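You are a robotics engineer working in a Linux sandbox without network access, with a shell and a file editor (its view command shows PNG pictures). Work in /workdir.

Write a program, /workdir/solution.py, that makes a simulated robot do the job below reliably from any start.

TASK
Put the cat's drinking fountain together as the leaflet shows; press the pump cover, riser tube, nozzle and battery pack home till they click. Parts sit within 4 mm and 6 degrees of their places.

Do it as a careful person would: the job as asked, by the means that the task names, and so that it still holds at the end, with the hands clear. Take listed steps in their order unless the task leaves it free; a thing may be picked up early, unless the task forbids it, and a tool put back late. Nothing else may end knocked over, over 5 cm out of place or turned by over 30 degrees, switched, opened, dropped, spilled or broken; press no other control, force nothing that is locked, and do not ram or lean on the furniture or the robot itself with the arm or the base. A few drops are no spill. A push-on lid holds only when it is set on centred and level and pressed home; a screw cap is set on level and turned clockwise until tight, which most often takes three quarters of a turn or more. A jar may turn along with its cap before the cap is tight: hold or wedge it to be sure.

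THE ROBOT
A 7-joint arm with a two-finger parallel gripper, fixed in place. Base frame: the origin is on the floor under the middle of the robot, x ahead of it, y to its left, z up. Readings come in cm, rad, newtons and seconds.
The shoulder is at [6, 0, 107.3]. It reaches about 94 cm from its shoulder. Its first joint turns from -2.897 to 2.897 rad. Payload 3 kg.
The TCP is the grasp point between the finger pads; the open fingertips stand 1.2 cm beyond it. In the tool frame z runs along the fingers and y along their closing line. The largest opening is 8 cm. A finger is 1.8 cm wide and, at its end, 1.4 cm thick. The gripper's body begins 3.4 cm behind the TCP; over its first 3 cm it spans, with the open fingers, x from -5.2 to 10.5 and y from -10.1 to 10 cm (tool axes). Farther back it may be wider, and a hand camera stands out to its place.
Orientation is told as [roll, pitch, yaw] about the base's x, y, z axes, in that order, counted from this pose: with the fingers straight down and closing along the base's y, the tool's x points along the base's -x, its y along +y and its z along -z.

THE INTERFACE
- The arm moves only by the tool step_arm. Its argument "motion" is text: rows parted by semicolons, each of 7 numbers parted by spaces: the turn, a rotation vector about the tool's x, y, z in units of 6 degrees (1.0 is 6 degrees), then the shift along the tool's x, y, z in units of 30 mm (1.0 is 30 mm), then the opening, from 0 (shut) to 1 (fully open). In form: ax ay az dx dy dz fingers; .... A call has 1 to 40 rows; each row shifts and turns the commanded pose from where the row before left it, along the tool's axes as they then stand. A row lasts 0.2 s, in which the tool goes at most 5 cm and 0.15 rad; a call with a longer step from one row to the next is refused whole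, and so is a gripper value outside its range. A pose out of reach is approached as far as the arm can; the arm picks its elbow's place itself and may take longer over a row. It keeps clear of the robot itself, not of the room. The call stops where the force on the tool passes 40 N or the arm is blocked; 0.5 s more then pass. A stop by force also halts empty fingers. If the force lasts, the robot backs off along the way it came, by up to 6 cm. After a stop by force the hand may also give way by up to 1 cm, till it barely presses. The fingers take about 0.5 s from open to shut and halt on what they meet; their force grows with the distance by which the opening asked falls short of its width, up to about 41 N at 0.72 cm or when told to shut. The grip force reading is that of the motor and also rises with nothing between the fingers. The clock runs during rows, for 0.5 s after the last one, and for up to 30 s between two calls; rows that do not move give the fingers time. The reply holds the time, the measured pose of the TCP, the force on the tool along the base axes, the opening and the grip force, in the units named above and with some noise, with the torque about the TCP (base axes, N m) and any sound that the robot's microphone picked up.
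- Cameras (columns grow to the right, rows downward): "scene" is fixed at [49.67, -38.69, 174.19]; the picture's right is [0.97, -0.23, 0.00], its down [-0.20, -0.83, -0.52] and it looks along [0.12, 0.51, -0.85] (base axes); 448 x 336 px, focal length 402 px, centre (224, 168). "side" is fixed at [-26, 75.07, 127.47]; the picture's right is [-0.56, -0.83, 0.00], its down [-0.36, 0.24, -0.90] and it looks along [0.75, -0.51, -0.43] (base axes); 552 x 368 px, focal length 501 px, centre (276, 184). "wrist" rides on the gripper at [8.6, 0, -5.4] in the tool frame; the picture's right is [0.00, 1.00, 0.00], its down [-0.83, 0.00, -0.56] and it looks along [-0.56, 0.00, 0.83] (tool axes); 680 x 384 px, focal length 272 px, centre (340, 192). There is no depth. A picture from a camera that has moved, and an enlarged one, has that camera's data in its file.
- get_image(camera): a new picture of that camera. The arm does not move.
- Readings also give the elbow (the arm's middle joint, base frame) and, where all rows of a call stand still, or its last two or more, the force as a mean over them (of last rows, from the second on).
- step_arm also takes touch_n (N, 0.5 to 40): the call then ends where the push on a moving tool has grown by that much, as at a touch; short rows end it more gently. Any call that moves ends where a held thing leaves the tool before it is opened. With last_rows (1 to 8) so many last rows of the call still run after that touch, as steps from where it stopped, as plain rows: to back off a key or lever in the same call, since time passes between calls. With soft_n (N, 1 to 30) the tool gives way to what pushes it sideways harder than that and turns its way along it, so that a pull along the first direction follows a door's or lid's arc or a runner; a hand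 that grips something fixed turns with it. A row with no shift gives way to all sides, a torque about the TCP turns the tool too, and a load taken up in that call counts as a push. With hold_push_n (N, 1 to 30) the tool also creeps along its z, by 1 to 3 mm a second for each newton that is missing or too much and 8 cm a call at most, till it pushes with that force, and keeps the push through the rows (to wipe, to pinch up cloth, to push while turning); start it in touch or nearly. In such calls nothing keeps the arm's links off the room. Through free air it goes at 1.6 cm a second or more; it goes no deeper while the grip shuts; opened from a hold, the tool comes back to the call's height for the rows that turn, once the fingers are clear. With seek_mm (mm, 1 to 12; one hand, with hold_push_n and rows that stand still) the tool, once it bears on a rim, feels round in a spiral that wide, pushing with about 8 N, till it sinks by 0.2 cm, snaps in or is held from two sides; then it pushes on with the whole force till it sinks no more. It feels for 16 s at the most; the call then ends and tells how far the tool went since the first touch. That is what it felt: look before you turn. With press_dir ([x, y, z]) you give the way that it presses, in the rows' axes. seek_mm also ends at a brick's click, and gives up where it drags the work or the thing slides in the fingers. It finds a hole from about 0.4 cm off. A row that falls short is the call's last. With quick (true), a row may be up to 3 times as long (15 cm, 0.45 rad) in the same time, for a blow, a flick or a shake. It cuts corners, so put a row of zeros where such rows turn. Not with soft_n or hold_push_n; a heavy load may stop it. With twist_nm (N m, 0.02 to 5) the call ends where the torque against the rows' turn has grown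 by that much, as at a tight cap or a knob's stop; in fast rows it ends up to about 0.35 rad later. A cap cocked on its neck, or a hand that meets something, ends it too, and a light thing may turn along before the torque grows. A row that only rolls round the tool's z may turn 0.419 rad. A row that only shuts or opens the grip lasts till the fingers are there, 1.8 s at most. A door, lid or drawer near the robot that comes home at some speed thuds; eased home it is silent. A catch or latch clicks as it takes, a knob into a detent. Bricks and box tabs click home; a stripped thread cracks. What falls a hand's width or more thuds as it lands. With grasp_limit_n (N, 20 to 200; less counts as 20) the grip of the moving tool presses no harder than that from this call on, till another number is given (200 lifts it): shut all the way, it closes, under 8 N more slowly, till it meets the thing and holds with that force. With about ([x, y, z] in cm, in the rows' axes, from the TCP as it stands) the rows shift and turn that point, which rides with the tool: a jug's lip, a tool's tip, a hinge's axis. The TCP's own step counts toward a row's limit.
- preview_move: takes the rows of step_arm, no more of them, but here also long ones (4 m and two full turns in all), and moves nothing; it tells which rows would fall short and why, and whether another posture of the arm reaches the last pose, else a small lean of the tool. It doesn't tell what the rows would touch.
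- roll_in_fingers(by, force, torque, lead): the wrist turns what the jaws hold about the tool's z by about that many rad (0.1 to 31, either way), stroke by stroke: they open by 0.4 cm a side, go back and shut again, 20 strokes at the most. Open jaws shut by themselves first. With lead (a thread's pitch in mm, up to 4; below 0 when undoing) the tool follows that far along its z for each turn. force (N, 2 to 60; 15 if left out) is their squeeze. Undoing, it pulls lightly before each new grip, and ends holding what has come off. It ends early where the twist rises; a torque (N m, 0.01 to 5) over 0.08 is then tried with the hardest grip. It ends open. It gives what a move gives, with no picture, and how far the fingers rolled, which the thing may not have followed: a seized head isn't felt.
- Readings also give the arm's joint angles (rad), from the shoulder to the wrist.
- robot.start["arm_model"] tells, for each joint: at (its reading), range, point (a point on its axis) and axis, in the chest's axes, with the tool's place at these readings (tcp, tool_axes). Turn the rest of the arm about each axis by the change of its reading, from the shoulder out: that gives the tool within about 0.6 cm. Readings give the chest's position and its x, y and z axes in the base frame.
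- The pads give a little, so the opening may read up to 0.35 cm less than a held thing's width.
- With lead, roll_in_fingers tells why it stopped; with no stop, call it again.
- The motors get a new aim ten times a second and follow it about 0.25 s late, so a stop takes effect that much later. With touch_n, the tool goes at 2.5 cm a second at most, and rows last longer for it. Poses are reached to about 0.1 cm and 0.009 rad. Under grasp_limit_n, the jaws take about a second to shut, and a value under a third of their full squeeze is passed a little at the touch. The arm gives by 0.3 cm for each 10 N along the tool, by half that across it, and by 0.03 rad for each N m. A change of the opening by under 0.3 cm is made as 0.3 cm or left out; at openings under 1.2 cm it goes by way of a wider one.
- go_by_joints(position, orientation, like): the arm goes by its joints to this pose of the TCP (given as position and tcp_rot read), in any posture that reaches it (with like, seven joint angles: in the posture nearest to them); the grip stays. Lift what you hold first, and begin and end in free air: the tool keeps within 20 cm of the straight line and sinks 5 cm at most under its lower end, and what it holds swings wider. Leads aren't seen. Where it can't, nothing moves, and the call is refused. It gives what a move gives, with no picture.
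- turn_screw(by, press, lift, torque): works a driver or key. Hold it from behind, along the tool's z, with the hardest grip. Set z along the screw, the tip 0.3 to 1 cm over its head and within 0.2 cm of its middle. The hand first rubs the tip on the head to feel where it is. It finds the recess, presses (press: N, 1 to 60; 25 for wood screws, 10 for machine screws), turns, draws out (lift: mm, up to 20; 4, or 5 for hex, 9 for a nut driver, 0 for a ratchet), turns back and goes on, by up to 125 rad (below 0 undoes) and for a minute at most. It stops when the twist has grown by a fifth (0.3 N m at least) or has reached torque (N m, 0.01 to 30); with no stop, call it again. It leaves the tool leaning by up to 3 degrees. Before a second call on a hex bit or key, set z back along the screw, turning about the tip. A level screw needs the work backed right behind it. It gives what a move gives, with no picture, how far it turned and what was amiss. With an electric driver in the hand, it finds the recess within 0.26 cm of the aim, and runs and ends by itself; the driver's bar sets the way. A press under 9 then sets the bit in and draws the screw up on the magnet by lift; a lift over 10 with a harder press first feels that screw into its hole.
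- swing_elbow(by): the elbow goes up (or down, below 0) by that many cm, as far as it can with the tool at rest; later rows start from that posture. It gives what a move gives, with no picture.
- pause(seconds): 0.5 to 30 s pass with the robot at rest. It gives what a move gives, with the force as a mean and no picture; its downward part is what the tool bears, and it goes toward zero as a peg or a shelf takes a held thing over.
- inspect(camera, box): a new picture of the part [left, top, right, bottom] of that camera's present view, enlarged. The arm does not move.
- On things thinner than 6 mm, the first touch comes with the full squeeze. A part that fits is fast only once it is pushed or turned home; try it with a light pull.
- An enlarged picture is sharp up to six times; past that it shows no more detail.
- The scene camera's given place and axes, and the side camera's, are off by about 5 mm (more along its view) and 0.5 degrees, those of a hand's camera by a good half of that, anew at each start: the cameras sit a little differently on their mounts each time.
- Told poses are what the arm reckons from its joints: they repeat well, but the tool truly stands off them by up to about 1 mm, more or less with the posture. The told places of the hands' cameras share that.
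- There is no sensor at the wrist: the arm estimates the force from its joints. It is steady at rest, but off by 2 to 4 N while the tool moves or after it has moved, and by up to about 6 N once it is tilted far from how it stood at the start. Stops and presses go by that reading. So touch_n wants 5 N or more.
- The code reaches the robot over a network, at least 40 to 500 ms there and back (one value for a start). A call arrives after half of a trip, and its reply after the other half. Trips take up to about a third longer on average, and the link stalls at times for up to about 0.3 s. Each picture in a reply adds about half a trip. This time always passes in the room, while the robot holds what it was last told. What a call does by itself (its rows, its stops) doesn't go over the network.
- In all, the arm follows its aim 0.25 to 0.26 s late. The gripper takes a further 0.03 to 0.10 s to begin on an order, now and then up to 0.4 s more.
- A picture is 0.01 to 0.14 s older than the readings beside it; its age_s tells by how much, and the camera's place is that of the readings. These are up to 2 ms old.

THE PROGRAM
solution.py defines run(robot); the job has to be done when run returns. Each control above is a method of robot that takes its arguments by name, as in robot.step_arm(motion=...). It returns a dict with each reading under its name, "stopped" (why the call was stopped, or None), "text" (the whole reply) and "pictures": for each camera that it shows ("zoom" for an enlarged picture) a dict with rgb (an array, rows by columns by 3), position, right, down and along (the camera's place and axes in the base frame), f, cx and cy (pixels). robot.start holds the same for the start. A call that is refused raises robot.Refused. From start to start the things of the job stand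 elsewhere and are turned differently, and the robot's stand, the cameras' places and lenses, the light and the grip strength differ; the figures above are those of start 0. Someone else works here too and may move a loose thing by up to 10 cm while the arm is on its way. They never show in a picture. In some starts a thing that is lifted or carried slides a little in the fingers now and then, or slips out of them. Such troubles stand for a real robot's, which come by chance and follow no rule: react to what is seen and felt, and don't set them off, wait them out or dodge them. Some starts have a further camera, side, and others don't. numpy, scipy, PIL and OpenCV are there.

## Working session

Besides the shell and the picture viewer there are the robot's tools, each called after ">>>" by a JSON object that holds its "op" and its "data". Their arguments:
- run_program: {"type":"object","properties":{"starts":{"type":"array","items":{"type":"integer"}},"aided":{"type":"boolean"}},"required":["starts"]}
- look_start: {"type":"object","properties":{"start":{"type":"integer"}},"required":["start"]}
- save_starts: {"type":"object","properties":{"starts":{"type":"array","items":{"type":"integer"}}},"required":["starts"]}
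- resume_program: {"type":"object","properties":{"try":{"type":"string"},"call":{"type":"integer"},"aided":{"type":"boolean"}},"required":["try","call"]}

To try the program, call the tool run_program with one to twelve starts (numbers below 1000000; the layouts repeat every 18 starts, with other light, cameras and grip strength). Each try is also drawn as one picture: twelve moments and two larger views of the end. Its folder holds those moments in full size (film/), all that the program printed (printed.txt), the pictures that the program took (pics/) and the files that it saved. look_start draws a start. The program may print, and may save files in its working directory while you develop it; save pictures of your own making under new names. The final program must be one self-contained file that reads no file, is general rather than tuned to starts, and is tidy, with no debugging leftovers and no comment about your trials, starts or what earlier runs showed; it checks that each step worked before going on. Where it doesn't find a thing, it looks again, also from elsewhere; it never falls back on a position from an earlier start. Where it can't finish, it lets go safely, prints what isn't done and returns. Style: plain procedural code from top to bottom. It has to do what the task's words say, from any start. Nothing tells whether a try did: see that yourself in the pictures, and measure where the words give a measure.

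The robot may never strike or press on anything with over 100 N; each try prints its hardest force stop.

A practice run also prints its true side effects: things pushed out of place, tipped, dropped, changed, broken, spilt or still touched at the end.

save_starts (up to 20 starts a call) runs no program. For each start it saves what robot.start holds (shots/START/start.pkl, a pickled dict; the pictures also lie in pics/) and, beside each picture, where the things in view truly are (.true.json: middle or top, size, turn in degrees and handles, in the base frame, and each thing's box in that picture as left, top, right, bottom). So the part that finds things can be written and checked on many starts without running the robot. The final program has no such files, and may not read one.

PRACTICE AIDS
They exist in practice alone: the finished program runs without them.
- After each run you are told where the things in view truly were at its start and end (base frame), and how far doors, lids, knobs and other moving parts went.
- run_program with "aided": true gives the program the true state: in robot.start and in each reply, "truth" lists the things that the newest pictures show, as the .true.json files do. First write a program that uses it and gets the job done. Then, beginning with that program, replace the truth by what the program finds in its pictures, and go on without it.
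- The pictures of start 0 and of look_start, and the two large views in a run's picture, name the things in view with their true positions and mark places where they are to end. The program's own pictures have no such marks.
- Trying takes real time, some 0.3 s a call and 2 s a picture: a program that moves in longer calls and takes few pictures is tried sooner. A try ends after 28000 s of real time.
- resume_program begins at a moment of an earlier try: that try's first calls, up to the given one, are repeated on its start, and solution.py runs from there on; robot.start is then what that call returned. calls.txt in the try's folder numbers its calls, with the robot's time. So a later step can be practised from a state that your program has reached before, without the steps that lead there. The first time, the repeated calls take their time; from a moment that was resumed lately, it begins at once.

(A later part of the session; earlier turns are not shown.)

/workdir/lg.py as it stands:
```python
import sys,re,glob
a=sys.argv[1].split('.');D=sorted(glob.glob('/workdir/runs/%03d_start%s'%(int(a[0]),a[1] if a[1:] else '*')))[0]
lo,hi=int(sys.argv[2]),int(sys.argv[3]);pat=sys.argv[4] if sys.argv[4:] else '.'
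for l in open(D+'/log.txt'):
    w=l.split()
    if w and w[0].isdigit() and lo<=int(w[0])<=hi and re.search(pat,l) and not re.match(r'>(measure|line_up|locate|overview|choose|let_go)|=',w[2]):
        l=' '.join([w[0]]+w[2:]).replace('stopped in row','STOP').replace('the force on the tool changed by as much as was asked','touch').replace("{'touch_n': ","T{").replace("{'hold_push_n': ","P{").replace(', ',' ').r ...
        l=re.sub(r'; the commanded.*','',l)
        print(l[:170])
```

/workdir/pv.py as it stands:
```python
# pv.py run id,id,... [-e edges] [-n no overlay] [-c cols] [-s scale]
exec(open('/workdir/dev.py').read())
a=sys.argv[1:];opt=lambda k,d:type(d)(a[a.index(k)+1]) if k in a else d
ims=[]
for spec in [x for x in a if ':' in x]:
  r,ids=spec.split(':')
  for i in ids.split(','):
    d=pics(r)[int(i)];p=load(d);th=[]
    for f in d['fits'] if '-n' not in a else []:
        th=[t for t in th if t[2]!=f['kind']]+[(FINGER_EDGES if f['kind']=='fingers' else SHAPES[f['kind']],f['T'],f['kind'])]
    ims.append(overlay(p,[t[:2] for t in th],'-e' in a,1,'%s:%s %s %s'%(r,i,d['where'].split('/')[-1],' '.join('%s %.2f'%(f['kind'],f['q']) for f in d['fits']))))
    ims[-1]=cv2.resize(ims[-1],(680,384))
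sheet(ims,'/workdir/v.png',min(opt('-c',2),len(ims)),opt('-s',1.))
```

>>> {"op": "run_program", "data": {"starts": [26,28,30,31,32,33,34,35], "aided": true}}

```text
start 26: the program ran to its end; ended at 689 s after 511 calls; force stops 0; side effects: none; picture: runs/074_start26/film.png
truly, at the start (base frame, cm): cat fountain bowl middle [72.6, 22.7, 78.2], turned 179.0 degrees; fountain pump middle [61.7, 39.2, 75.3], turned 68.0 degrees; impeller middle [55.0, 33.8, 75.3], turned -166.0 degrees; foam sleeve middle [44.7, 57.7, 75.7], turned -77.0 degrees; filter basket middle [61.1, 63.9, 75.7], turned -74.0 degrees; carbon filter middle [77.7, 4.3, 74.8], turned -19.0 degrees; carbon filter middle [66.2, 8.5, 74.8], turned 121.0 degrees; carbon filter middle [59.9, -7.2, 74.8], turned 77.0 degrees; steel drinking dish middle [84.2, -12.5, 75.1], turned -97.0 degrees; flower spout middle [53.5, 11.4, 74.8], turned 0.0 degrees; pump cover middle [57.0, 23.1, 75.6], turned 151.0 degrees; riser tube middle [77.8, 36.6, 74.9], turned -175.0 degrees; nozzle middle [61.4, -18.7, 74.8], turned -39.0 degrees; battery pack middle [54.1, 2.3, 75.0], turned -71.0 degrees
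truly, at the end (base frame, cm): cat fountain bowl middle [72.6, 22.7, 78.2], turned 179.0 degrees; fountain pump middle [74.4, 22.8, 76.3], turned 54.0 degrees; impeller middle [74.4, 22.8, 77.1], turned 171.0 degrees; foam sleeve middle [74.4, 22.7, 76.7], turned -120.0 degrees; filter basket middle [74.4, 22.9, 81.1], turned -61.0 degrees; carbon filter middle [74.3, 18.4, 80.5], turned 26.0 degrees; carbon filter middle [78.3, 25.1, 80.5], turned 120.0 degrees; carbon filter middle [70.5, 25.2, 80.5], turned -119.0 degrees; steel drinking dish middle [74.5, 22.9, 82.8], turned -68.0 degrees; flower spout middle [74.4, 22.9, 84.7], turned -34.0 degrees; pump cover middle [74.4, 22.8, 78.4], turned 137.0 degrees; riser tube middle [74.4, 22.8, 82.7], turned 116.0 degrees; nozzle middle [74.4, 22.8, 86.5], turned -8.0 degrees; battery pack middle [64.0, 22.8, 78.1], turned -1.0 degrees; fountain leaflet middle [96.6, 31.4, 87.3], turned -87.0 degrees; small drying block middle [52.8, 50.5, 74.8], turned -90.0 degrees
The fountain is put together.
calls 511 pics 103 cpu 56 t 688.6

start 28: the program ran to its end; ended at 930 s after 554 calls; force stops 0; side effects: none; picture: runs/074_start28/film.png
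truly, at the start (base frame, cm): cat fountain bowl middle [48.4, -27.4, 78.2], turned -97.0 degrees; fountain pump middle [63.6, -27.8, 75.3], turned 83.0 degrees; impeller middle [61.7, -7.3, 75.3], turned -50.0 degrees; foam sleeve middle [45.8, 17.3, 75.7], turned 9.0 degrees; filter basket middle [62.0, 10.8, 75.7], turned 38.0 degrees; carbon filter middle [33.9, -35.2, 74.8], turned 19.0 degrees; carbon filter middle [37.3, -44.2, 74.8], turned -56.0 degrees; carbon filter middle [42.5, -52.0, 74.8], turned -86.0 degrees; steel drinking dish middle [57.2, -60.9, 75.1], turned -84.0 degrees; flower spout middle [41.2, -59.8, 74.8], turned -48.0 degrees; pump cover middle [49.4, -4.8, 75.6], turned -49.0 degrees; riser tube middle [35.6, -13.0, 74.9], turned 90.0 degrees; nozzle middle [45.8, -76.4, 74.8], turned -106.0 degrees; battery pack middle [53.6, -43.7, 75.0], turned -25.0 degrees
truly, at the end (base frame, cm): cat fountain bowl middle [48.4, -27.4, 78.2], turned -97.0 degrees; fountain pump middle [48.7, -25.7, 76.3], turned -89.0 degrees; impeller middle [48.7, -25.7, 77.1], turned -83.0 degrees; foam sleeve middle [48.6, -25.7, 76.7], turned -55.0 degrees; filter basket middle [48.8, -25.8, 81.1], turned 22.0 degrees; carbon filter middle [45.9, -29.3, 80.5], turned 86.0 degrees; carbon filter middle [47.0, -21.7, 80.5], turned 117.0 degrees; carbon filter middle [53.2, -26.3, 80.5], turned -34.0 degrees; steel drinking dish middle [48.7, -25.7, 82.8], turned -77.0 degrees; flower spout middle [48.8, -25.7, 84.7], turned -26.0 degrees; pump cover middle [48.7, -25.7, 78.4], turned -89.0 degrees; riser tube middle [48.7, -25.7, 82.7], turned -36.0 degrees; nozzle middle [48.7, -25.7, 86.5], turned -91.0 degrees; battery pack middle [47.3, -36.0,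 78.1], turned 83.0 degrees; fountain leaflet middle [82.0, -29.8, 87.3], turned -86.0 degrees; small drying block middle [37.8, -4.5, 74.8], turned -90.0 degrees
The fountain is put together.
calls 554 pics 114 cpu 69 t 929.5

start 30: the program ran to its end; ended at 798 s after 564 calls; force stops 0; side effects: none; picture: runs/074_start30/film.png
truly, at the start (base frame, cm): cat fountain bowl middle [19.1, 66.3, 78.2], turned 106.0 degrees; fountain pump middle [29.7, 46.2, 75.3], turned 36.0 degrees; impeller middle [-21.9, 62.2, 75.3], turned -161.0 degrees; foam sleeve middle [15.8, 43.3, 75.7], turned 81.0 degrees; filter basket middle [-3.4, 70.8, 75.7], turned -5.0 degrees; carbon filter middle [47.1, 50.4, 74.8], turned 61.0 degrees; carbon filter middle [35.1, 57.1, 74.8], turned -126.0 degrees; carbon filter middle [73.1, 47.5, 74.8], turned -140.0 degrees; steel drinking dish middle [62.2, 65.0, 75.1], turned 85.0 degrees; flower spout middle [61.1, 46.7, 74.8], turned -117.0 degrees; pump cover middle [-18.7, 52.6, 75.6], turned 17.0 degrees; riser tube middle [0.9, 53.5, 74.9], turned -118.0 degrees; nozzle middle [13.0, 49.8, 74.8], turned -55.0 degrees; battery pack middle [37.8, 66.3, 75.0], turned 102.0 degrees
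truly, at the end (base frame, cm): cat fountain bowl middle [19.1, 66.3, 78.2], turned 106.0 degrees; fountain pump middle [19.7, 64.7, 76.3], turned 68.0 degrees; impeller middle [19.7, 64.6, 77.1], turned 166.0 degrees; foam sleeve middle [19.6, 64.7, 76.7], turned 97.0 degrees; filter basket middle [19.7, 64.7, 81.1], turned -15.0 degrees; carbon filter middle [23.0, 61.5, 80.6], turned 151.0 degrees; carbon filter middle [20.9, 69.1, 80.6], turned -65.0 degrees; carbon filter middle [15.5, 63.5, 80.6], turned -154.0 degrees; steel drinking dish middle [19.8, 64.6, 82.8], turned 132.0 degrees; flower spout middle [19.7, 64.7, 84.7], turned -87.0 degrees; pump cover middle [19.7, 64.7, 78.4], turned -27.0 degrees; riser tube middle [19.7, 64.7, 82.7], turned -15.0 degrees; nozzle middle [19.7, 64.7, 86.5], turned -54.0 degrees; battery pack middle [16.8, 74.6, 78.1], turned -74.0 degrees; fountain leaflet middle [17.4, 91.7, 87.3], turned 3.0 degrees; small drying block middle [-0.5, 47.8, 74.8], turned 0.0 degrees
The fountain is put together.
calls 564 pics 119 cpu 73 t 798.2

start 31: the program ran to its end; ended at 673 s after 540 calls; force stops 0; side effects: none; picture: runs/074_start31/film.png
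truly, at the start (base frame, cm): cat fountain bowl middle [43.4, 17.7, 78.2], turned 41.0 degrees; fountain pump middle [54.0, 29.9, 75.3], turned 109.0 degrees; impeller middle [37.0, 33.7, 75.3], turned 157.0 degrees; foam sleeve middle [22.9, 39.6, 75.7], turned 170.0 degrees; filter basket middle [34.1, 51.7, 75.7], turned 14.0 degrees; carbon filter middle [78.5, -10.8, 74.8], turned -19.0 degrees; carbon filter middle [60.5, -7.2, 74.8], turned -117.0 degrees; carbon filter middle [69.1, -9.5, 74.8], turned 27.0 degrees; steel drinking dish middle [88.7, 4.9, 75.1], turned -77.0 degrees; flower spout middle [65.5, 27.4, 74.8], turned 5.0 degrees; pump cover middle [62.3, 39.5, 75.6], turned 130.0 degrees; riser tube middle [51.4, 43.4, 74.9], turned -86.0 degrees; nozzle middle [74.2, 14.0, 74.8], turned 135.0 degrees; battery pack middle [52.6, 5.0, 75.0], turned 33.0 degrees; small drying block middle [29.9, 30.6, 74.8], turned -45.0 degrees
truly, at the end (base frame, cm): cat fountain bowl middle [43.4, 17.7, 78.2], turned 41.0 degrees; fountain pump middle [42.0, 16.5, 76.3], turned 137.0 degrees; impeller middle [42.0, 16.5, 77.1], turned 115.0 degrees; foam sleeve middle [42.1, 16.5, 76.7], turned 121.0 degrees; filter basket middle [42.0, 16.4, 81.1], turned -79.0 degrees; carbon filter middle [40.5, 12.1, 80.5], turned 69.0 degrees; carbon filter middle [39.1, 19.8, 80.5], turned 14.0 degrees; carbon filter middle [46.4, 17.2, 80.7], turned 52.0 degrees; steel drinking dish middle [42.0, 16.5, 82.8], turned -125.0 degrees; flower spout middle [42.0, 16.4, 84.7], turned 11.0 degrees; pump cover middle [42.0, 16.5, 78.4], turned 129.0 degrees; riser tube middle [42.0, 16.5, 82.7], turned 40.0 degrees; nozzle middle [42.0, 16.5, 86.5], turned 146.0 degrees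; battery pack middle [49.9, 23.4, 78.1], turned -139.0 degrees; small drying block middle [29.9, 30.6, 74.8], turned -45.0 degrees; fountain leaflet middle [78.1, 45.4, 87.3], turned -50.0 degrees
The fountain is put together.
calls 540 pics 116 cpu 68 t 673.0

start 32: the program ran to its end; ended at 1155 s after 888 calls; force stops 0; side effects: none; picture: runs/074_start32/film.png
truly, at the start (base frame, cm): cat fountain bowl middle [17.7, 59.9, 78.2], turned 86.0 degrees; fountain pump middle [7.1, 45.4, 75.3], turned 179.0 degrees; impeller middle [17.5, 42.5, 75.3], turned -91.0 degrees; foam sleeve middle [0.4, 57.9, 75.7], turned -119.0 degrees; filter basket middle [-18.3, 76.0, 75.7], turned 27.0 degrees; carbon filter middle [40.4, 47.3, 74.8], turned 76.0 degrees; carbon filter middle [31.3, 39.6, 74.8], turned -160.0 degrees; carbon filter middle [66.4, 61.2, 74.8], turned -70.0 degrees; steel drinking dish middle [46.7, 64.1, 75.1], turned 85.0 degrees; flower spout middle [63.8, 41.3, 74.8], turned 33.0 degrees; pump cover middle [0.3, 67.1, 75.6], turned 102.0 degrees; riser tube middle [10.3, 36.6, 74.9], turned 169.0 degrees; nozzle middle [25.1, 43.1, 74.8], turned 5.0 degrees; battery pack middle [50.6, 48.4, 75.0], turned 5.0 degrees
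truly, at the end (base frame, cm): cat fountain bowl middle [17.8, 59.9, 78.2], turned 86.0 degrees; fountain pump middle [17.7, 58.1, 76.3], turned 174.0 degrees; foam sleeve middle [17.6, 58.2, 76.7], turned -169.0 degrees; filter basket middle [17.8, 58.1, 81.1], turned -35.0 degrees; carbon filter middle [20.4, 61.8, 80.6], turned 72.0 degrees; carbon filter middle [13.4, 58.5, 80.5], turned -44.0 degrees; carbon filter middle [19.7, 54.0, 80.5], turned 152.0 degrees; steel drinking dish middle [17.7, 58.0, 82.8], turned 96.0 degrees; flower spout middle [17.8, 58.1, 84.7], turned 86.0 degrees; pump cover middle [17.7, 58.1, 78.4], turned 96.0 degrees; riser tube middle [17.7, 58.1, 82.7], turned 85.0 degrees; nozzle middle [17.7, 58.1, 86.5], turned 15.0 degrees; battery pack middle [18.4, 68.5, 78.1], turned -95.0 degrees; fountain leaflet middle [21.9, 86.4, 87.3], turned -3.0 degrees; small drying block middle [-5.5, 42.8, 74.8], turned 0.0 degrees
The filter: it does not seem to sit home.
The filter: its seat is not where it was.
The filter: its seat is not where it was.
The filter: its seat is not where it was.
The filter: its seat is not where it was.
The filter: its seat is not where it was.
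The filter: its seat is not where it was.
The battery: it does not seem to sit home.
The fountain is put together.
calls 888 pics 186 cpu 141 t 1155.3

start 33: the program ran to its end; ended at 544 s after 383 calls; force stops 1, the hardest at 40 N; side effects: none; picture: runs/074_start33/film.png
truly, at the start (base frame, cm): cat fountain bowl middle [42.2, 51.1, 78.2], turned -38.0 degrees; fountain pump middle [13.5, 47.5, 75.3], turned 5.0 degrees; impeller middle [46.9, 68.7, 75.3], turned -152.0 degrees; foam sleeve middle [7.9, 62.2, 75.7], turned -19.0 degrees; filter basket middle [25.5, 81.0, 75.7], turned -24.0 degrees; carbon filter middle [55.0, 22.1, 74.8], turned -50.0 degrees; carbon filter middle [42.5, 27.6, 74.8], turned -164.0 degrees; carbon filter middle [72.7, 17.2, 74.8], turned -75.0 degrees; steel drinking dish middle [81.4, 32.2, 75.1], turned 12.0 degrees; flower spout middle [53.4, 62.7, 74.8], turned -33.0 degrees; pump cover middle [31.1, 62.7, 75.6], turned 72.0 degrees; riser tube middle [26.0, 48.9, 74.9], turned -54.0 degrees; nozzle middle [30.4, 36.2, 74.8], turned 86.0 degrees; battery pack middle [59.1, 37.5, 75.0], turned -132.0 degrees
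truly, at the end (base frame, cm): cat fountain bowl middle [42.2, 51.1, 78.2], turned -38.0 degrees; fountain pump middle [40.8, 52.1, 76.3], turned -20.0 degrees; impeller middle [40.8, 52.1, 77.1], turned -130.0 degrees; foam sleeve middle [40.7, 52.2, 76.7], turned -61.0 degrees; filter basket middle [29.2, 89.2, 75.7], turned -24.0 degrees; carbon filter middle [55.0, 22.1, 74.8], turned -50.0 degrees; carbon filter middle [42.5, 27.6, 74.8], turned -164.0 degrees; carbon filter middle [72.7, 17.2, 74.8], turned -75.0 degrees; steel drinking dish middle [81.4, 32.2, 75.1], turned 12.0 degrees; flower spout middle [53.4, 62.7, 74.8], turned -33.0 degrees; pump cover middle [40.8, 52.1, 78.4], turned 2.0 degrees; riser tube middle [40.8, 52.1, 82.7], turned 171.0 degrees; nozzle middle [30.4, 36.2, 74.8], turned 86.0 degrees; battery pack middle [59.1, 37.5, 75.0], turned -132.0 degrees; fountain leaflet middle [63.3, 73.4, 87.3], turned -45.0 degrees; small drying block middle [15.7, 58.9, 74.8], turned -45.0 degrees
The basket: the hand cannot get at it.
The basket: the hand cannot get at it.
The basket: the hand cannot get at it.
The basket: the hand cannot get at it.
Not fitted: basket, filter, filter, filter, dish, flower, nozzle, battery.
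calls 383 pics 88 cpu 68 t 544.3

start 34: the program ran to its end; ended at 764 s after 545 calls; force stops 0; side effects: none; picture: runs/074_start34/film.png
truly, at the start (base frame, cm): cat fountain bowl middle [20.5, 48.2, 78.2], turned 2.0 degrees; fountain pump middle [1.7, 40.3, 75.3], turned 88.0 degrees; impeller middle [2.3, 50.2, 75.3], turned -93.0 degrees; foam sleeve middle [2.3, 57.6, 75.7], turned 85.0 degrees; filter basket middle [-14.5, 53.0, 75.7], turned -35.0 degrees; carbon filter middle [13.2, 64.3, 74.8], turned -50.0 degrees; carbon filter middle [54.2, 39.3, 74.8], turned 121.0 degrees; carbon filter middle [20.5, 34.0, 74.8], turned -72.0 degrees; steel drinking dish middle [55.5, 63.5, 75.1], turned 56.0 degrees; flower spout middle [45.2, 45.8, 74.8], turned 113.0 degrees; pump cover middle [-17.6, 32.8, 75.6], turned 157.0 degrees; riser tube middle [10.0, 32.5, 74.9], turned 92.0 degrees; nozzle middle [28.4, 65.9, 74.8], turned -154.0 degrees; battery pack middle [36.7, 32.9, 75.0], turned 172.0 degrees; small drying block middle [-5.5, 37.8, 74.8], turned 0.0 degrees
truly, at the end (base frame, cm): cat fountain bowl middle [20.5, 48.2, 78.2], turned 2.0 degrees; fountain pump middle [18.6, 48.1, 76.3], turned 106.0 degrees; foam sleeve middle [18.7, 48.2, 76.7], turned 48.0 degrees; filter basket middle [18.5, 48.1, 81.1], turned -118.0 degrees; carbon filter middle [18.3, 52.6, 80.6], turned -18.0 degrees; carbon filter middle [14.7, 45.7, 80.5], turned -71.0 degrees; carbon filter middle [22.4, 45.9, 80.5], turned -55.0 degrees; steel drinking dish middle [18.4, 48.1, 82.8], turned 92.0 degrees; flower spout middle [18.5, 48.1, 84.7], turned 145.0 degrees; pump cover middle [18.6, 48.1, 78.4], turned 114.0 degrees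; riser tube middle [18.6, 48.1, 82.7], turned -58.0 degrees; nozzle middle [18.6, 48.1, 86.5], turned -167.0 degrees; battery pack middle [29.1, 48.5, 78.1], turned -178.0 degrees; fountain leaflet middle [16.3, 80.1, 87.3], turned -3.0 degrees; small drying block middle [-5.5, 37.8, 74.8], turned 0.0 degrees
The fountain is put together.
calls 545 pics 115 cpu 67 t 763.7

start 35: the program ran to its end; ended at 783 s after 509 calls; force stops 1, the hardest at 40 N; side effects: none; picture: runs/074_start35/film.png
truly, at the start (base frame, cm): cat fountain bowl middle [23.1, 46.6, 78.2], turned 65.0 degrees; fountain pump middle [33.1, 64.2, 75.3], turned -9.0 degrees; impeller middle [-0.6, 77.6, 75.3], turned 65.0 degrees; foam sleeve middle [12.8, 75.6, 75.7], turned -39.0 degrees; filter basket middle [-16.2, 68.3, 75.7], turned -130.0 degrees; carbon filter middle [36.8, 72.4, 74.8], turned -41.0 degrees; carbon filter middle [66.2, 43.6, 74.8], turned 154.0 degrees; carbon filter middle [41.1, 43.4, 74.8], turned -103.0 degrees; steel drinking dish middle [51.0, 69.5, 75.1], turned -3.0 degrees; flower spout middle [65.8, 56.7, 74.8], turned -57.0 degrees; pump cover middle [1.7, 65.5, 75.6], turned -117.0 degrees; riser tube middle [-9.6, 52.7, 74.9], turned 45.0 degrees; nozzle middle [56.9, 57.1, 74.8], turned -28.0 degrees; battery pack middle [28.1, 71.4, 75.0], turned -148.0 degrees; small drying block middle [-0.5, 47.8, 74.8], turned 0.0 degrees
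truly, at the end (base frame, cm): cat fountain bowl middle [23.1, 46.6, 78.2], turned 65.0 degrees; fountain pump middle [22.4, 45.0, 76.3], turned 8.0 degrees; impeller middle [22.5, 45.0, 77.1], turned 32.0 degrees; foam sleeve middle [22.3, 45.0, 76.7], turned -67.0 degrees; filter basket middle [22.5, 45.0, 81.1], turned -175.0 degrees; carbon filter middle [26.2, 47.7, 80.6], turned 143.0 degrees; carbon filter middle [22.9, 40.6, 80.5], turned -141.0 degrees; steel drinking dish middle [22.5, 45.1, 82.8], turned 15.0 degrees; flower spout middle [22.5, 45.0, 84.7], turned -37.0 degrees; pump cover middle [22.4, 45.0, 78.4], turned -146.0 degrees; riser tube middle [22.4, 45.0, 82.7], turned 33.0 degrees; nozzle middle [22.4, 45.0, 86.5], turned -9.0 degrees; battery pack middle [26.8, 54.5, 78.1], turned 65.0 degrees; small drying block middle [-0.5, 47.8, 74.8], turned 0.0 degrees; fountain leaflet middle [21.9, 92.7, 87.3], turned -4.0 degrees
The fountain is put together.
calls 509 pics 107 cpu 64 t 783.0
```

```bash
cd /workdir && python3 rep.py 74; python3 lg.py 74.33 235 330 'basket|grip|preview|passed' | cut -c1-260 | head -40
```

```text
== 074_start26 ['The fountain is put together.', 'calls 511 pics 103 cpu 56 t 688.6']
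   437 battery examine put_down 
   467 battery examine L 
== 074_start28 ['The fountain is put together.', 'calls 554 pics 114 cpu 69 t 929.5']
   399 nozzle put_down 
   453 battery examine put_down 
   482 battery examine put_down 
   512 battery examine L seek 
== 074_start30 ['The fountain is put together.', 'calls 564 pics 119 cpu 73 t 798.2']
   463 battery examine put_down 
   493 battery examine put_down 
   521 battery examine L seek 
== 074_start31 ['The fountain is put together.', 'calls 540 pics 116 cpu 68 t 673.0']
   440 battery examine put_down 
   470 battery examine put_down 
   499 battery examine L seek 
== 074_start32 ['The fountain is put together.', 'calls 888 pics 186 cpu 141 t 1155.3']
   272 filter L 297! it does not seem to sit home 
   311 filter examine 
   348 filter L 367! its seat is not where it was put_down 
   395 filter examine L 420! its seat is not where it was put_down 
   445 filter examine L L 473! its seat is not where it was put_down 
   498 filter examine L 529! its seat is not where it was put_down 
   554 filter examine L 576! its seat is not where it was put_down 
   601 filter examine L 625! its seat is not where it was put_down 
   651 filter examine L 
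   767 battery examine put_down 
   796 battery examine L 843! it does not seem to sit home 
   857 battery examine 
== 074_start33 ['Not fitted: basket, filter, filter, filter, dish, flower, nozzle, battery.', 'calls 383 pics 88 cpu 68 t 544.3']
   64 impeller put_down 
   88 impeller examine L 
   209 riser examine put_down 
   302 basket 309! the hand cannot get at it 
   323 basket examine 332! the hand cannot get at it 
   346 basket examine 355! the hand cannot get at it 
   369 basket examine 380! the hand cannot get at it 
== 074_start34 ['The fountain is put together.', 'calls 545 pics 115 cpu 67 t 763.7']
   179 riser examine put_down 
   475 battery examine put_down 
   505 battery examine L 
== 074_start35 ['The fountain is put together.', 'calls 509 pics 107 cpu 64 t 783.0']
   173 riser examine L 
   349 dish L seek 
   437 battery examine put_down 
   466 battery examine L seek 
244 grip True ([6.49 63.87 79.35 -0.0 0.0 0.0 0.0] (2.9 1.4))
250 step 1 {'grasp_limit_n': 20} [6.48 63.77 79.35] [-0.002 0.0 1.564] F [-2.2 1.9 0.4] w 1.34 17.6 STOP 1: the force on the tool passed its limit at 40 N (the readings a
302 >confirm basket
309 fit#66 basket q0.72 d [-0.03 -0.44 0 ] [0 0 0.] ERR [0.12 -0.09 0.05] tilt 0.0/0
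309 fit#66 basket q0.64 d [-0.01 0 0 ] [0 0 -0.2] ERR [0.12 -0.09 0.05] tilt 0.0/0
309 >advance basket
309 grip True None
309 grip False None
323 >examine basket
```

```bash
cd /workdir && python3 lg.py 74.32 240 470 'bring_home|seek|filter q|basket q|STOP|stopped|!|bowl q' | sed -e 's/ Q .*//' | cut -c1-150 | awk '/bring_home basket/{on=1} on' | head -60
```

```text
266 >bring_home basket
272 fit#57 basket q0.56 d [ 0.04 -0.03 -0.01] [0 0 -0.1] ERR [0.13 0.06 -0.03] tilt 0.0/0
272 fit#57 basket q0.56 d [ 0 -0.01 0 ] [0 0 0.] ERR [0.13 0.05 -0.01] tilt 0.0/0
277 fit#59 filter q0.76 d [ 0.01 -0.13 0 ] [0 0 0.] ERR [0.06 0.07 -0.01] tilt 0.0/0
280 fit#60 filter q0.73 d [ 0.08 -0.02 0 ] [0 0 0.] ERR [0.14 0.04 -0.01] tilt 0.0/0
290 fit#61 filter q0.52 d [-0.01 0 0 ] [0 0 0.] ERR [0.05 0.04 0.02] tilt 0.1/0
290 fit#61 basket q0.63 d [-0.02 0.02 0 ] [0 0 -0.3] ERR [0.12 0.07 -0.01] tilt 0.0/0
291 >bring_home filter
297 fit#62 filter q0.48 d [-0.13 -0.27 0.41] [-1.6 -1.6 0 ] ERR [-0.08 -0.17 0.3] tilt 2.2/0
297 ! it does not seem to sit home
297 ! it does not seem to sit home
302 fit#63 bowl q0.64 d [-0.12 -0.08 0 ] [0 0 0.] ERR [-0.14 -0.02 -0.01] tilt 0.0/0
311 fit#66 bowl q0.55 d [0.13 0.06 0 ] [ 0 0 -0.] ERR [-0.02 0.04 -0.01] tilt 0.0/0
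320 fit#69 filter q0.57 d [ 0.12 0.24 -0.29] [ 0.3 0 -154.2] ERR [0.04 0.06 0.01] tilt 0.2/0
324 fit#71 filter q0.75 d [ 0.12 -0.14 0 ] [0 0 0.] ERR [0.02 0.01 -0.01] tilt 0.0/0
327 fit#72 filter q0.66 d [0.06 0.03 0 ] [ 0 0 -0.] ERR [0.08 0.04 -0.01] tilt 0.0/0
337 fit#73 filter q0.53 d [-0.03 0.01 0.01] [-0.1 -0.2 0 ] ERR [-0.04 0.08 -0.02] tilt 0.0/0
337 fit#73 basket q0.54 d [-0.1 0.04 0 ] [ 0 0 -0.4] ERR [0.01 0.11 -0.01] tilt 0.0/0
339 fit#74 filter q0.42 d [ 0.01 -0.01 -0.01] [0 0.1 0 ] ERR [0.05 0.05 -0.02] tilt 0.5/1
339 fit#74 basket q0.57 d [ 0 -0.03 0 ] [0 0 0.2] ERR [0.02 0.07 -0.01] tilt 0.0/0
341 fit#75 filter q0.43 d [ 0 0.01 0 ] [-0.1 0 0 ] ERR [0.06 0.08 -0.0] tilt 0.4/0
341 fit#75 basket q0.52 d [ 0.01 0.01 0 ] [0 0 -0.1] ERR [0.03 0.08 -0.01] tilt 0.0/0
342 >bring_home filter
348 fit#76 filter q0.48 d [ 0.19 -0.02 0.09] [-1. 0 0.] ERR [0.03 0.06 0.08] tilt 1.0/0
348 fit#76 filter q0.56 d [-0.03 0.04 0 ] [ 0 0 0.] ERR [-0.0 0.08 -0.01] tilt 0.0/0
352 fit#78 filter q0.75 d [ 0.02 0 0 ] [0 0 0.] ERR [0.07 0.05 -0.01] tilt 0.0/0
355 fit#79 filter q0.48 d [ 0.01 -0.09 0 ] [0 0 -0.] ERR [0.07 -0.04 -0.01] tilt 0.0/0
365 fit#80 filter q0.58 d [-0.05 0.01 0.02] [-0.1 0.1 0 ] ERR [0.06 0.08 -0.01] tilt 0.4/0
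365 fit#80 basket q0.43 d [-0.03 0.17 0 ] [ 0 0 0.7] ERR [-0.1 0.26 -0.01] tilt 0.0/0
365 fit#80 basket q0.42 d [-0.01 0.2 0 ] [0 0 1.] ERR [-0.08 0.28 -0.01] tilt 0.0/0
367 fit#81 filter q0.44 d [ 0.01 0 0 ] [0 0 0.] ERR [0.09 0.06 0.05] tilt 0.4/0
367 fit#81 basket q0.00 d [0 0 0.] [0 0 0.] ERR [-0.1 0.26 -0.01] tilt 0.0/0
367 fit#81 basket q0.00 d [0 0 0.] [0 0 0.] ERR [-0.1 0.26 -0.01] tilt 0.0/0
367 ! its seat is not where it was
367 ! its seat is not where it was
367 ! its seat is not where it was
373 fit#82 filter q0.70 d [-0.01 0 0.01] [0 0 0.] ERR [0.09 0.08 0.05] tilt 0.2/0
375 step 9 T{6} [20.26 37.3 76.28] [-0.004 -0.452 2.26] F [-0.1 -0.1 -1.6] w 4.24 25.0 STOP 9: touch
376 step 3 T{6} [20.25 37.29 76.28] [-0.004 -0.45 2.26] F [0.0 -0.4 0.2] w 4.24 25.2 STOP 3: touch
386 fit#83 bowl q0.62 d [-0.13 -0.12 0 ] [0 0 0.] ERR [-0.15 -0.06 -0.01] tilt 0.0/0
395 fit#86 bowl q0.56 d [ 0.11 0.08 0 ] [0 0 -0.] ERR [-0.04 0.02 -0.01] tilt 0.0/0
405 fit#89 filter q0.75 d [ 0.18 -0.07 -0.02] [ 0 -0.2 -103.2] ERR [0.13 -0.02 -0.03] tilt 0.2/0
408 fit#90 filter q0.70 d [0 -0.03 0 ] [0 0 0.] ERR [0.14 -0.05 -0.01] tilt 0.0/0
418 fit#91 filter q0.66 d [ 0.02 -0.01 0 ] [0 0 0.] ERR [0.03 0.07 -0.01] tilt 0.1/0
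418 fit#91 basket q0.33 d [ 0.11 -0.22 0 ] [ 0 0 -0.1] ERR [0.01 0.04 -0.01] tilt 0.0/0
418 fit#91 basket q0.37 d [ 0.11 -0.24 0 ] [ 0 0 -0.4] ERR [0.0 0.02 -0.01] tilt 0.0/0
420 fit#92 filter q0.53 d [ 0.01 0 -0.01] [ 0 -0.1 0 ] ERR [0.02 0.0 -0.0] tilt 0.1/0
420 fit#92 basket q0.30 d [ 0 -0.08 0 ] [0 0 0.3] ERR [0.01 -0.04 -0.01] tilt 0.0/0
420 fit#92 basket q0.32 d [ 0.01 -0.12 0 ] [0 0 0.4] ERR [0.02 -0.08 -0.01] tilt 0.0/0
420 ! its seat is not where it was
420 ! its seat is not where it was
420 ! its seat is not where it was
425 fit#93 filter q0.62 d [-0.01 0.01 0.01] [0 0.1 0 ] ERR [0.11 0.1 -0.05] tilt 0.4/0
427 step 9 T{6} [20.04 37.47 76.08] [-0.004 -0.148 1.738] F [1.1 -0.3 1.0] w 4.24 25.8 STOP 9: touch
428 step 2 T{6} [20.04 37.48 76.09] [0.002 -0.155 1.737] F [0.3 0.6 -0.8] w 4.24 25.6 STOP 2: touch
436 fit#94 bowl q0.64 d [-0.05 -0.08 0 ] [0 0 0.] ERR [-0.07 -0.02 -0.01] tilt 0.0/0
445 fit#97 bowl q0.54 d [ 0.06 0.03 0 ] [0 0 0.] ERR [-0.01 0.01 -0.01] tilt 0.0/0
454 fit#100 filter q0.61 d [ 0.15 -0.01 -0.03] [ 0.4 0 -154. ] ERR [0.09 0.04 -0.04] tilt 0.3/0
457 fit#101 filter q0.66 d [-0.11 -0.02 0 ] [0 0 0.] ERR [-0.01 0.02 -0.01] tilt 0.0/0
467 fit#102 filter q0.66 d [-0.04 0.01 0.02] [0 0 0.] ERR [0.0 0.1 -0.08] tilt 0.1/0
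```

```bash
cd /workdir && python3 pv.py 74.32:62 74.32:80 74.32:81 74.32:91 74.32:92 74.32:103 2>&1 | tail -3; python3 lg.py 74.32 835 870 'fit|!|snap' | sed -e 's/ Q .*//' | cut -c1-150
```

```text
843 fit#176 battery q0.75 d [ 0.09 -0.14 0.75] [-1.8 -0.4 0.4] ERR [0.03 -0.12 -0.16] tilt 1.8/2
843 ! it does not seem to sit home
843 ! it does not seem to sit home
848 fit#177 dish q0.92 d [-0.07 0.07 0 ] [0 0 0.] ERR [0.02 0.03 0.01] tilt 0.0/0
857 fit#180 dish q0.45 d [ 0.05 -0.04 0 ] [0 0 -0.] ERR [0.08 -0.01 0.01] tilt 0.0/0
867 fit#183 battery q0.70 d [-0.04 -0.02 0.08] [-0.8 2.3 86.6] ERR [0.04 -0.04 -0.08] tilt 2.2/2
870 fit#184 battery q0.74 d [-0.13 -0.02 0 ] [0 0 -1.5] ERR [-0.08 -0.06 -0.08] tilt 2.2/2
```

View /workdir/v.png

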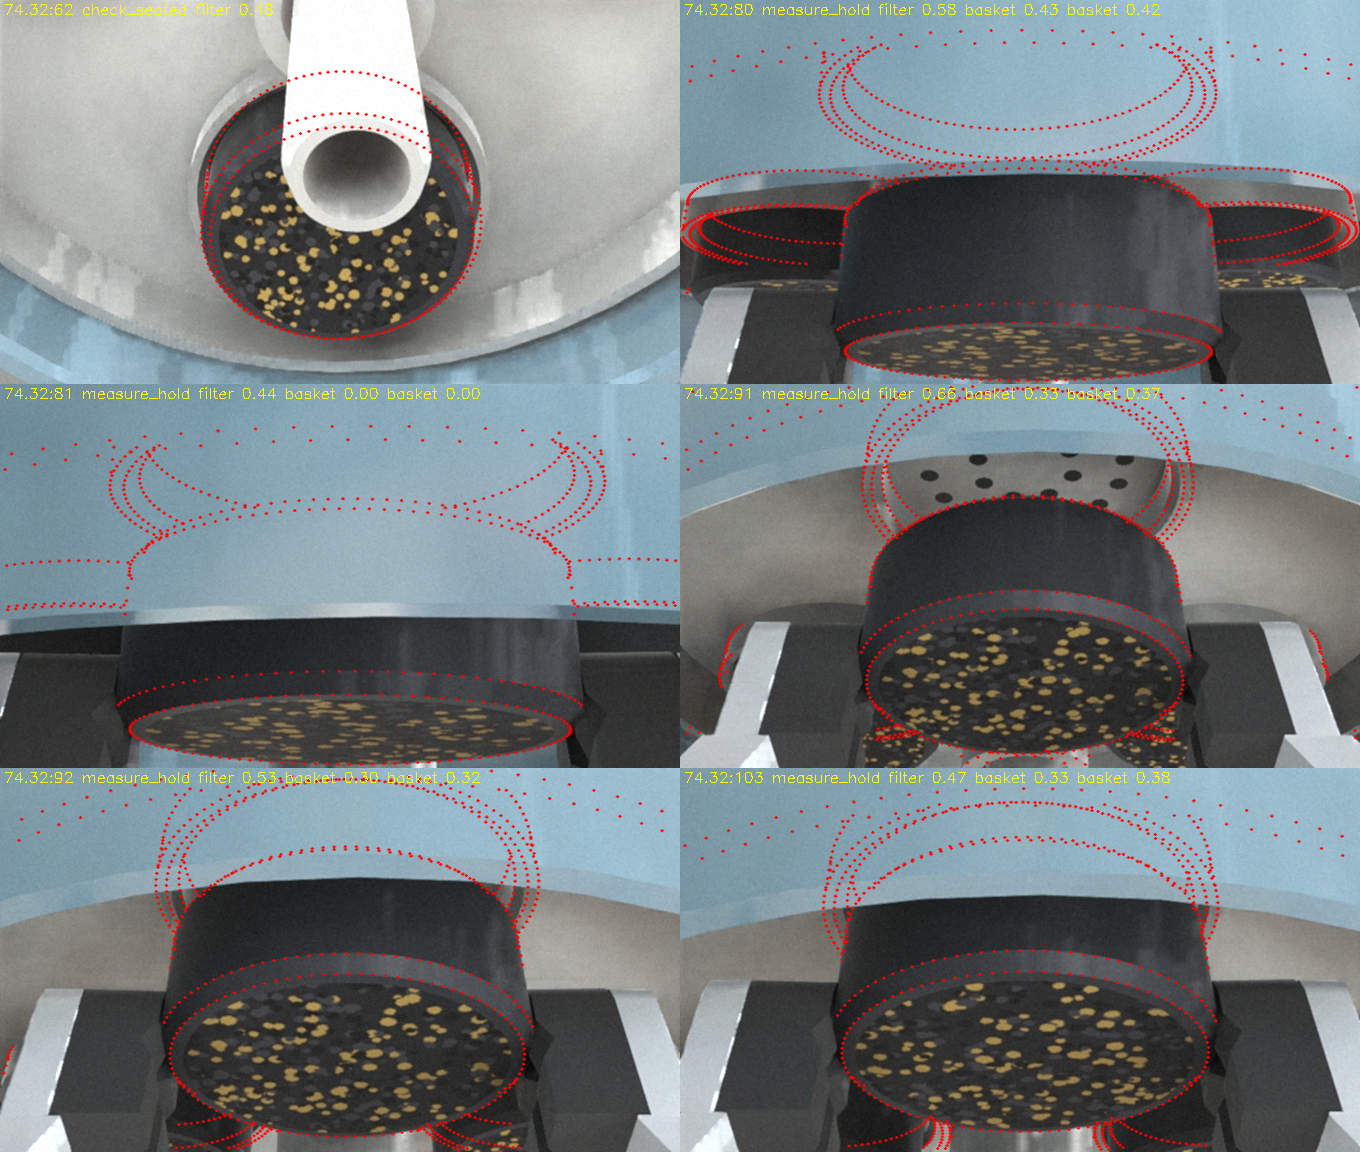

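```bash
cd /workdir && python3 lg.py 74.32 820 888 'step|bring' | sed -e 's/ Q .*//' | cut -c1-135 | awk '$1<=843 || $1>=872'
```

```text
821 step 1 [18.41 68.76 84.25] [-0.005 -0.01 -1.646] F [0.8 -1.0 1.0] w 3.97 25.9
821 >bring_home battery
822 step 17 T{6} [18.35 68.68 83.06] [-0.005 -0.009 -1.646] F [1.2 -0.2 -1.1] w 3.97 25.2 STOP 9: touch
823 step 11 T{6} [18.37 68.68 82.52] [-0.005 -0.016 -1.651] F [1.0 -0.8 1.8] w 3.97 25.0 STOP 5: touch
824 step 9 T{6} [18.36 68.69 82.38] [-0.005 -0.017 -1.651] F [-0.4 -1.3 3.6] w 3.97 25.9 STOP 4: touch
825 step 8 T{6} [18.38 68.69 82.06] [-0.007 -0.018 -1.651] F [0.1 -0.4 -1.6] w 3.97 26.1 STOP 4: touch
826 step 6 T{6} [18.39 68.7 81.97] [-0.007 -0.018 -1.651] F [-1.2 -1.0 -0.2] w 3.97 25.8 STOP 4: touch
827 step 10 P{12} [18.41 68.73 81.72] [-0.009 -0.019 -1.648] F [-1.7 -5.3 11.3] w 3.97 25.8
828 step 10 P{17} [18.42 68.73 81.68] [-0.009 -0.016 -1.647] F [-2.9 -5.1 16.2] w 3.97 26.1
829 step 10 P{22} [18.43 68.77 81.67] [-0.007 -0.012 -1.647] F [-1.8 -6.3 21.0] w 3.97 25.7
830 step 10 P{26} [18.43 68.79 81.63] [-0.007 -0.009 -1.648] F [-2.8 -6.7 26.2] w 3.97 25.7
831 step 10 P{30} [18.42 68.77 81.57] [-0.005 -0.004 -1.649] F [-1.6 -4.9 29.8] w 3.97 26.0
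832 step 10 P{30} [18.42 68.77 81.56] [-0.005 -0.004 -1.649] F [-1.5 -4.8 29.8] w 3.97 26.4
833 step 10 P{30} [18.43 68.76 81.52] [-0.007 0.0 -1.65] F [-0.9 -2.6 29.4] w 3.97 25.9
834 step 1 [18.41 68.72 81.54] [-0.003 0.007 -1.649] F [2.6 7.0 13.1] w 3.97 25.7
835 step 1 [18.4 68.71 81.54] [-0.007 0.007 -1.649] F [1.9 7.6 8.3] w 3.97 25.9
836 step 1 [18.4 68.7 81.54] [-0.005 0.005 -1.649] F [2.2 6.9 5.4] w 3.97 25.8
837 step 1 [18.38 68.66 81.55] [-0.005 0.003 -1.651] F [1.9 6.7 4.0] w 3.97 25.3
838 step 1 [18.38 68.67 81.55] [-0.007 0.004 -1.651] F [0.4 0.4 2.8] w 5.27 0.0
839 step 3 [18.3 68.36 83.83] [-0.009 -0.017 -1.651] F [0.8 -0.1 -0.6] w 5.27 0.1
840 step 1 [18.42 68.65 84.09] [-0.005 0.004 -1.651] F [0.8 -0.8 -0.9] w 5.27 0.1
841 step 2 [18.37 68.61 88.07] [-0.007 0.003 -1.651] F [1.0 0.0 -1.2] w 5.27 0.1
842 step 1 [18.37 68.64 88.1] [-0.005 0.004 -1.651] F [1.6 -0.1 -0.9] w 7.97 0.0
872 step 7 T{7} [18.39 68.72 81.68] [-0.014 -0.032 -1.653] F [0.2 0.2 1.4] w 5.45 0.0
873 step 1 {'grasp_limit_n': 20} [18.38 68.74 81.59] [-0.014 -0.031 -1.662] F [0.4 -0.4 1.1] w 3.97 17.8
874 step 1 {'grasp_limit_n': 200} [18.38 68.73 81.59] [-0.014 -0.031 -1.662] F [0.3 -0.4 1.1] w 3.97 25.4
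874 >bring_home battery
875 step 5 T{6} [18.36 68.7 81.59] [-0.011 -0.023 -1.66] F [0.4 -0.5 1.1] w 3.97 26.0 STOP 3: touch
876 step 4 T{6} [18.37 68.69 81.59] [-0.011 -0.017 -1.66] F [-0.1 -1.1 0.5] w 3.97 25.7 STOP 2: touch
877 step 10 P{12} [18.37 68.7 81.52] [-0.005 -0.011 -1.66] F [-0.7 -4.4 12.0] w 3.97 25.9
878 step 10 P{17} [18.39 68.73 81.43] [-0.007 -0.007 -1.656] F [-1.2 -4.4 16.2] w 3.97 25.3
879 step 10 P{22} [18.4 68.73 80.76] [-0.005 0.0 -1.656] F [0.2 1.0 11.5] w 3.97 25.7 snap
880 step 1 [18.42 68.73 80.75] [-0.009 0.0 -1.658] F [-0.2 3.4 5.9] w 3.97 24.9
881 step 1 [18.42 68.73 80.75] [-0.009 -0.002 -1.658] F [1.2 2.3 4.8] w 3.97 25.8
882 step 1 [18.42 68.73 80.75] [-0.009 -0.002 -1.658] F [1.5 4.2 1.9] w 3.97 25.8
883 step 1 [18.36 68.58 80.74] [-0.005 -0.01 -1.658] F [0.1 0.1 0.2] w 5.27 0.0
884 step 3 [18.37 68.62 83.16] [-0.005 -0.01 -1.658] F [0.3 1.0 -0.6] w 5.27 0.1
885 step 2 [18.4 68.61 87.17] [-0.005 -0.01 -1.658] F [1.1 0.6 -0.6] w 5.27 0.1
886 step 1 [18.4 68.62 87.19] [-0.005 -0.009 -1.658] F [0.9 0.5 -0.2] w 7.97 0.0
888 step 3 [18.38 68.69 95.28] [-0.005 -0.009 -1.658] F [0.7 -0.4 -1.7] w 7.97 0.1
```

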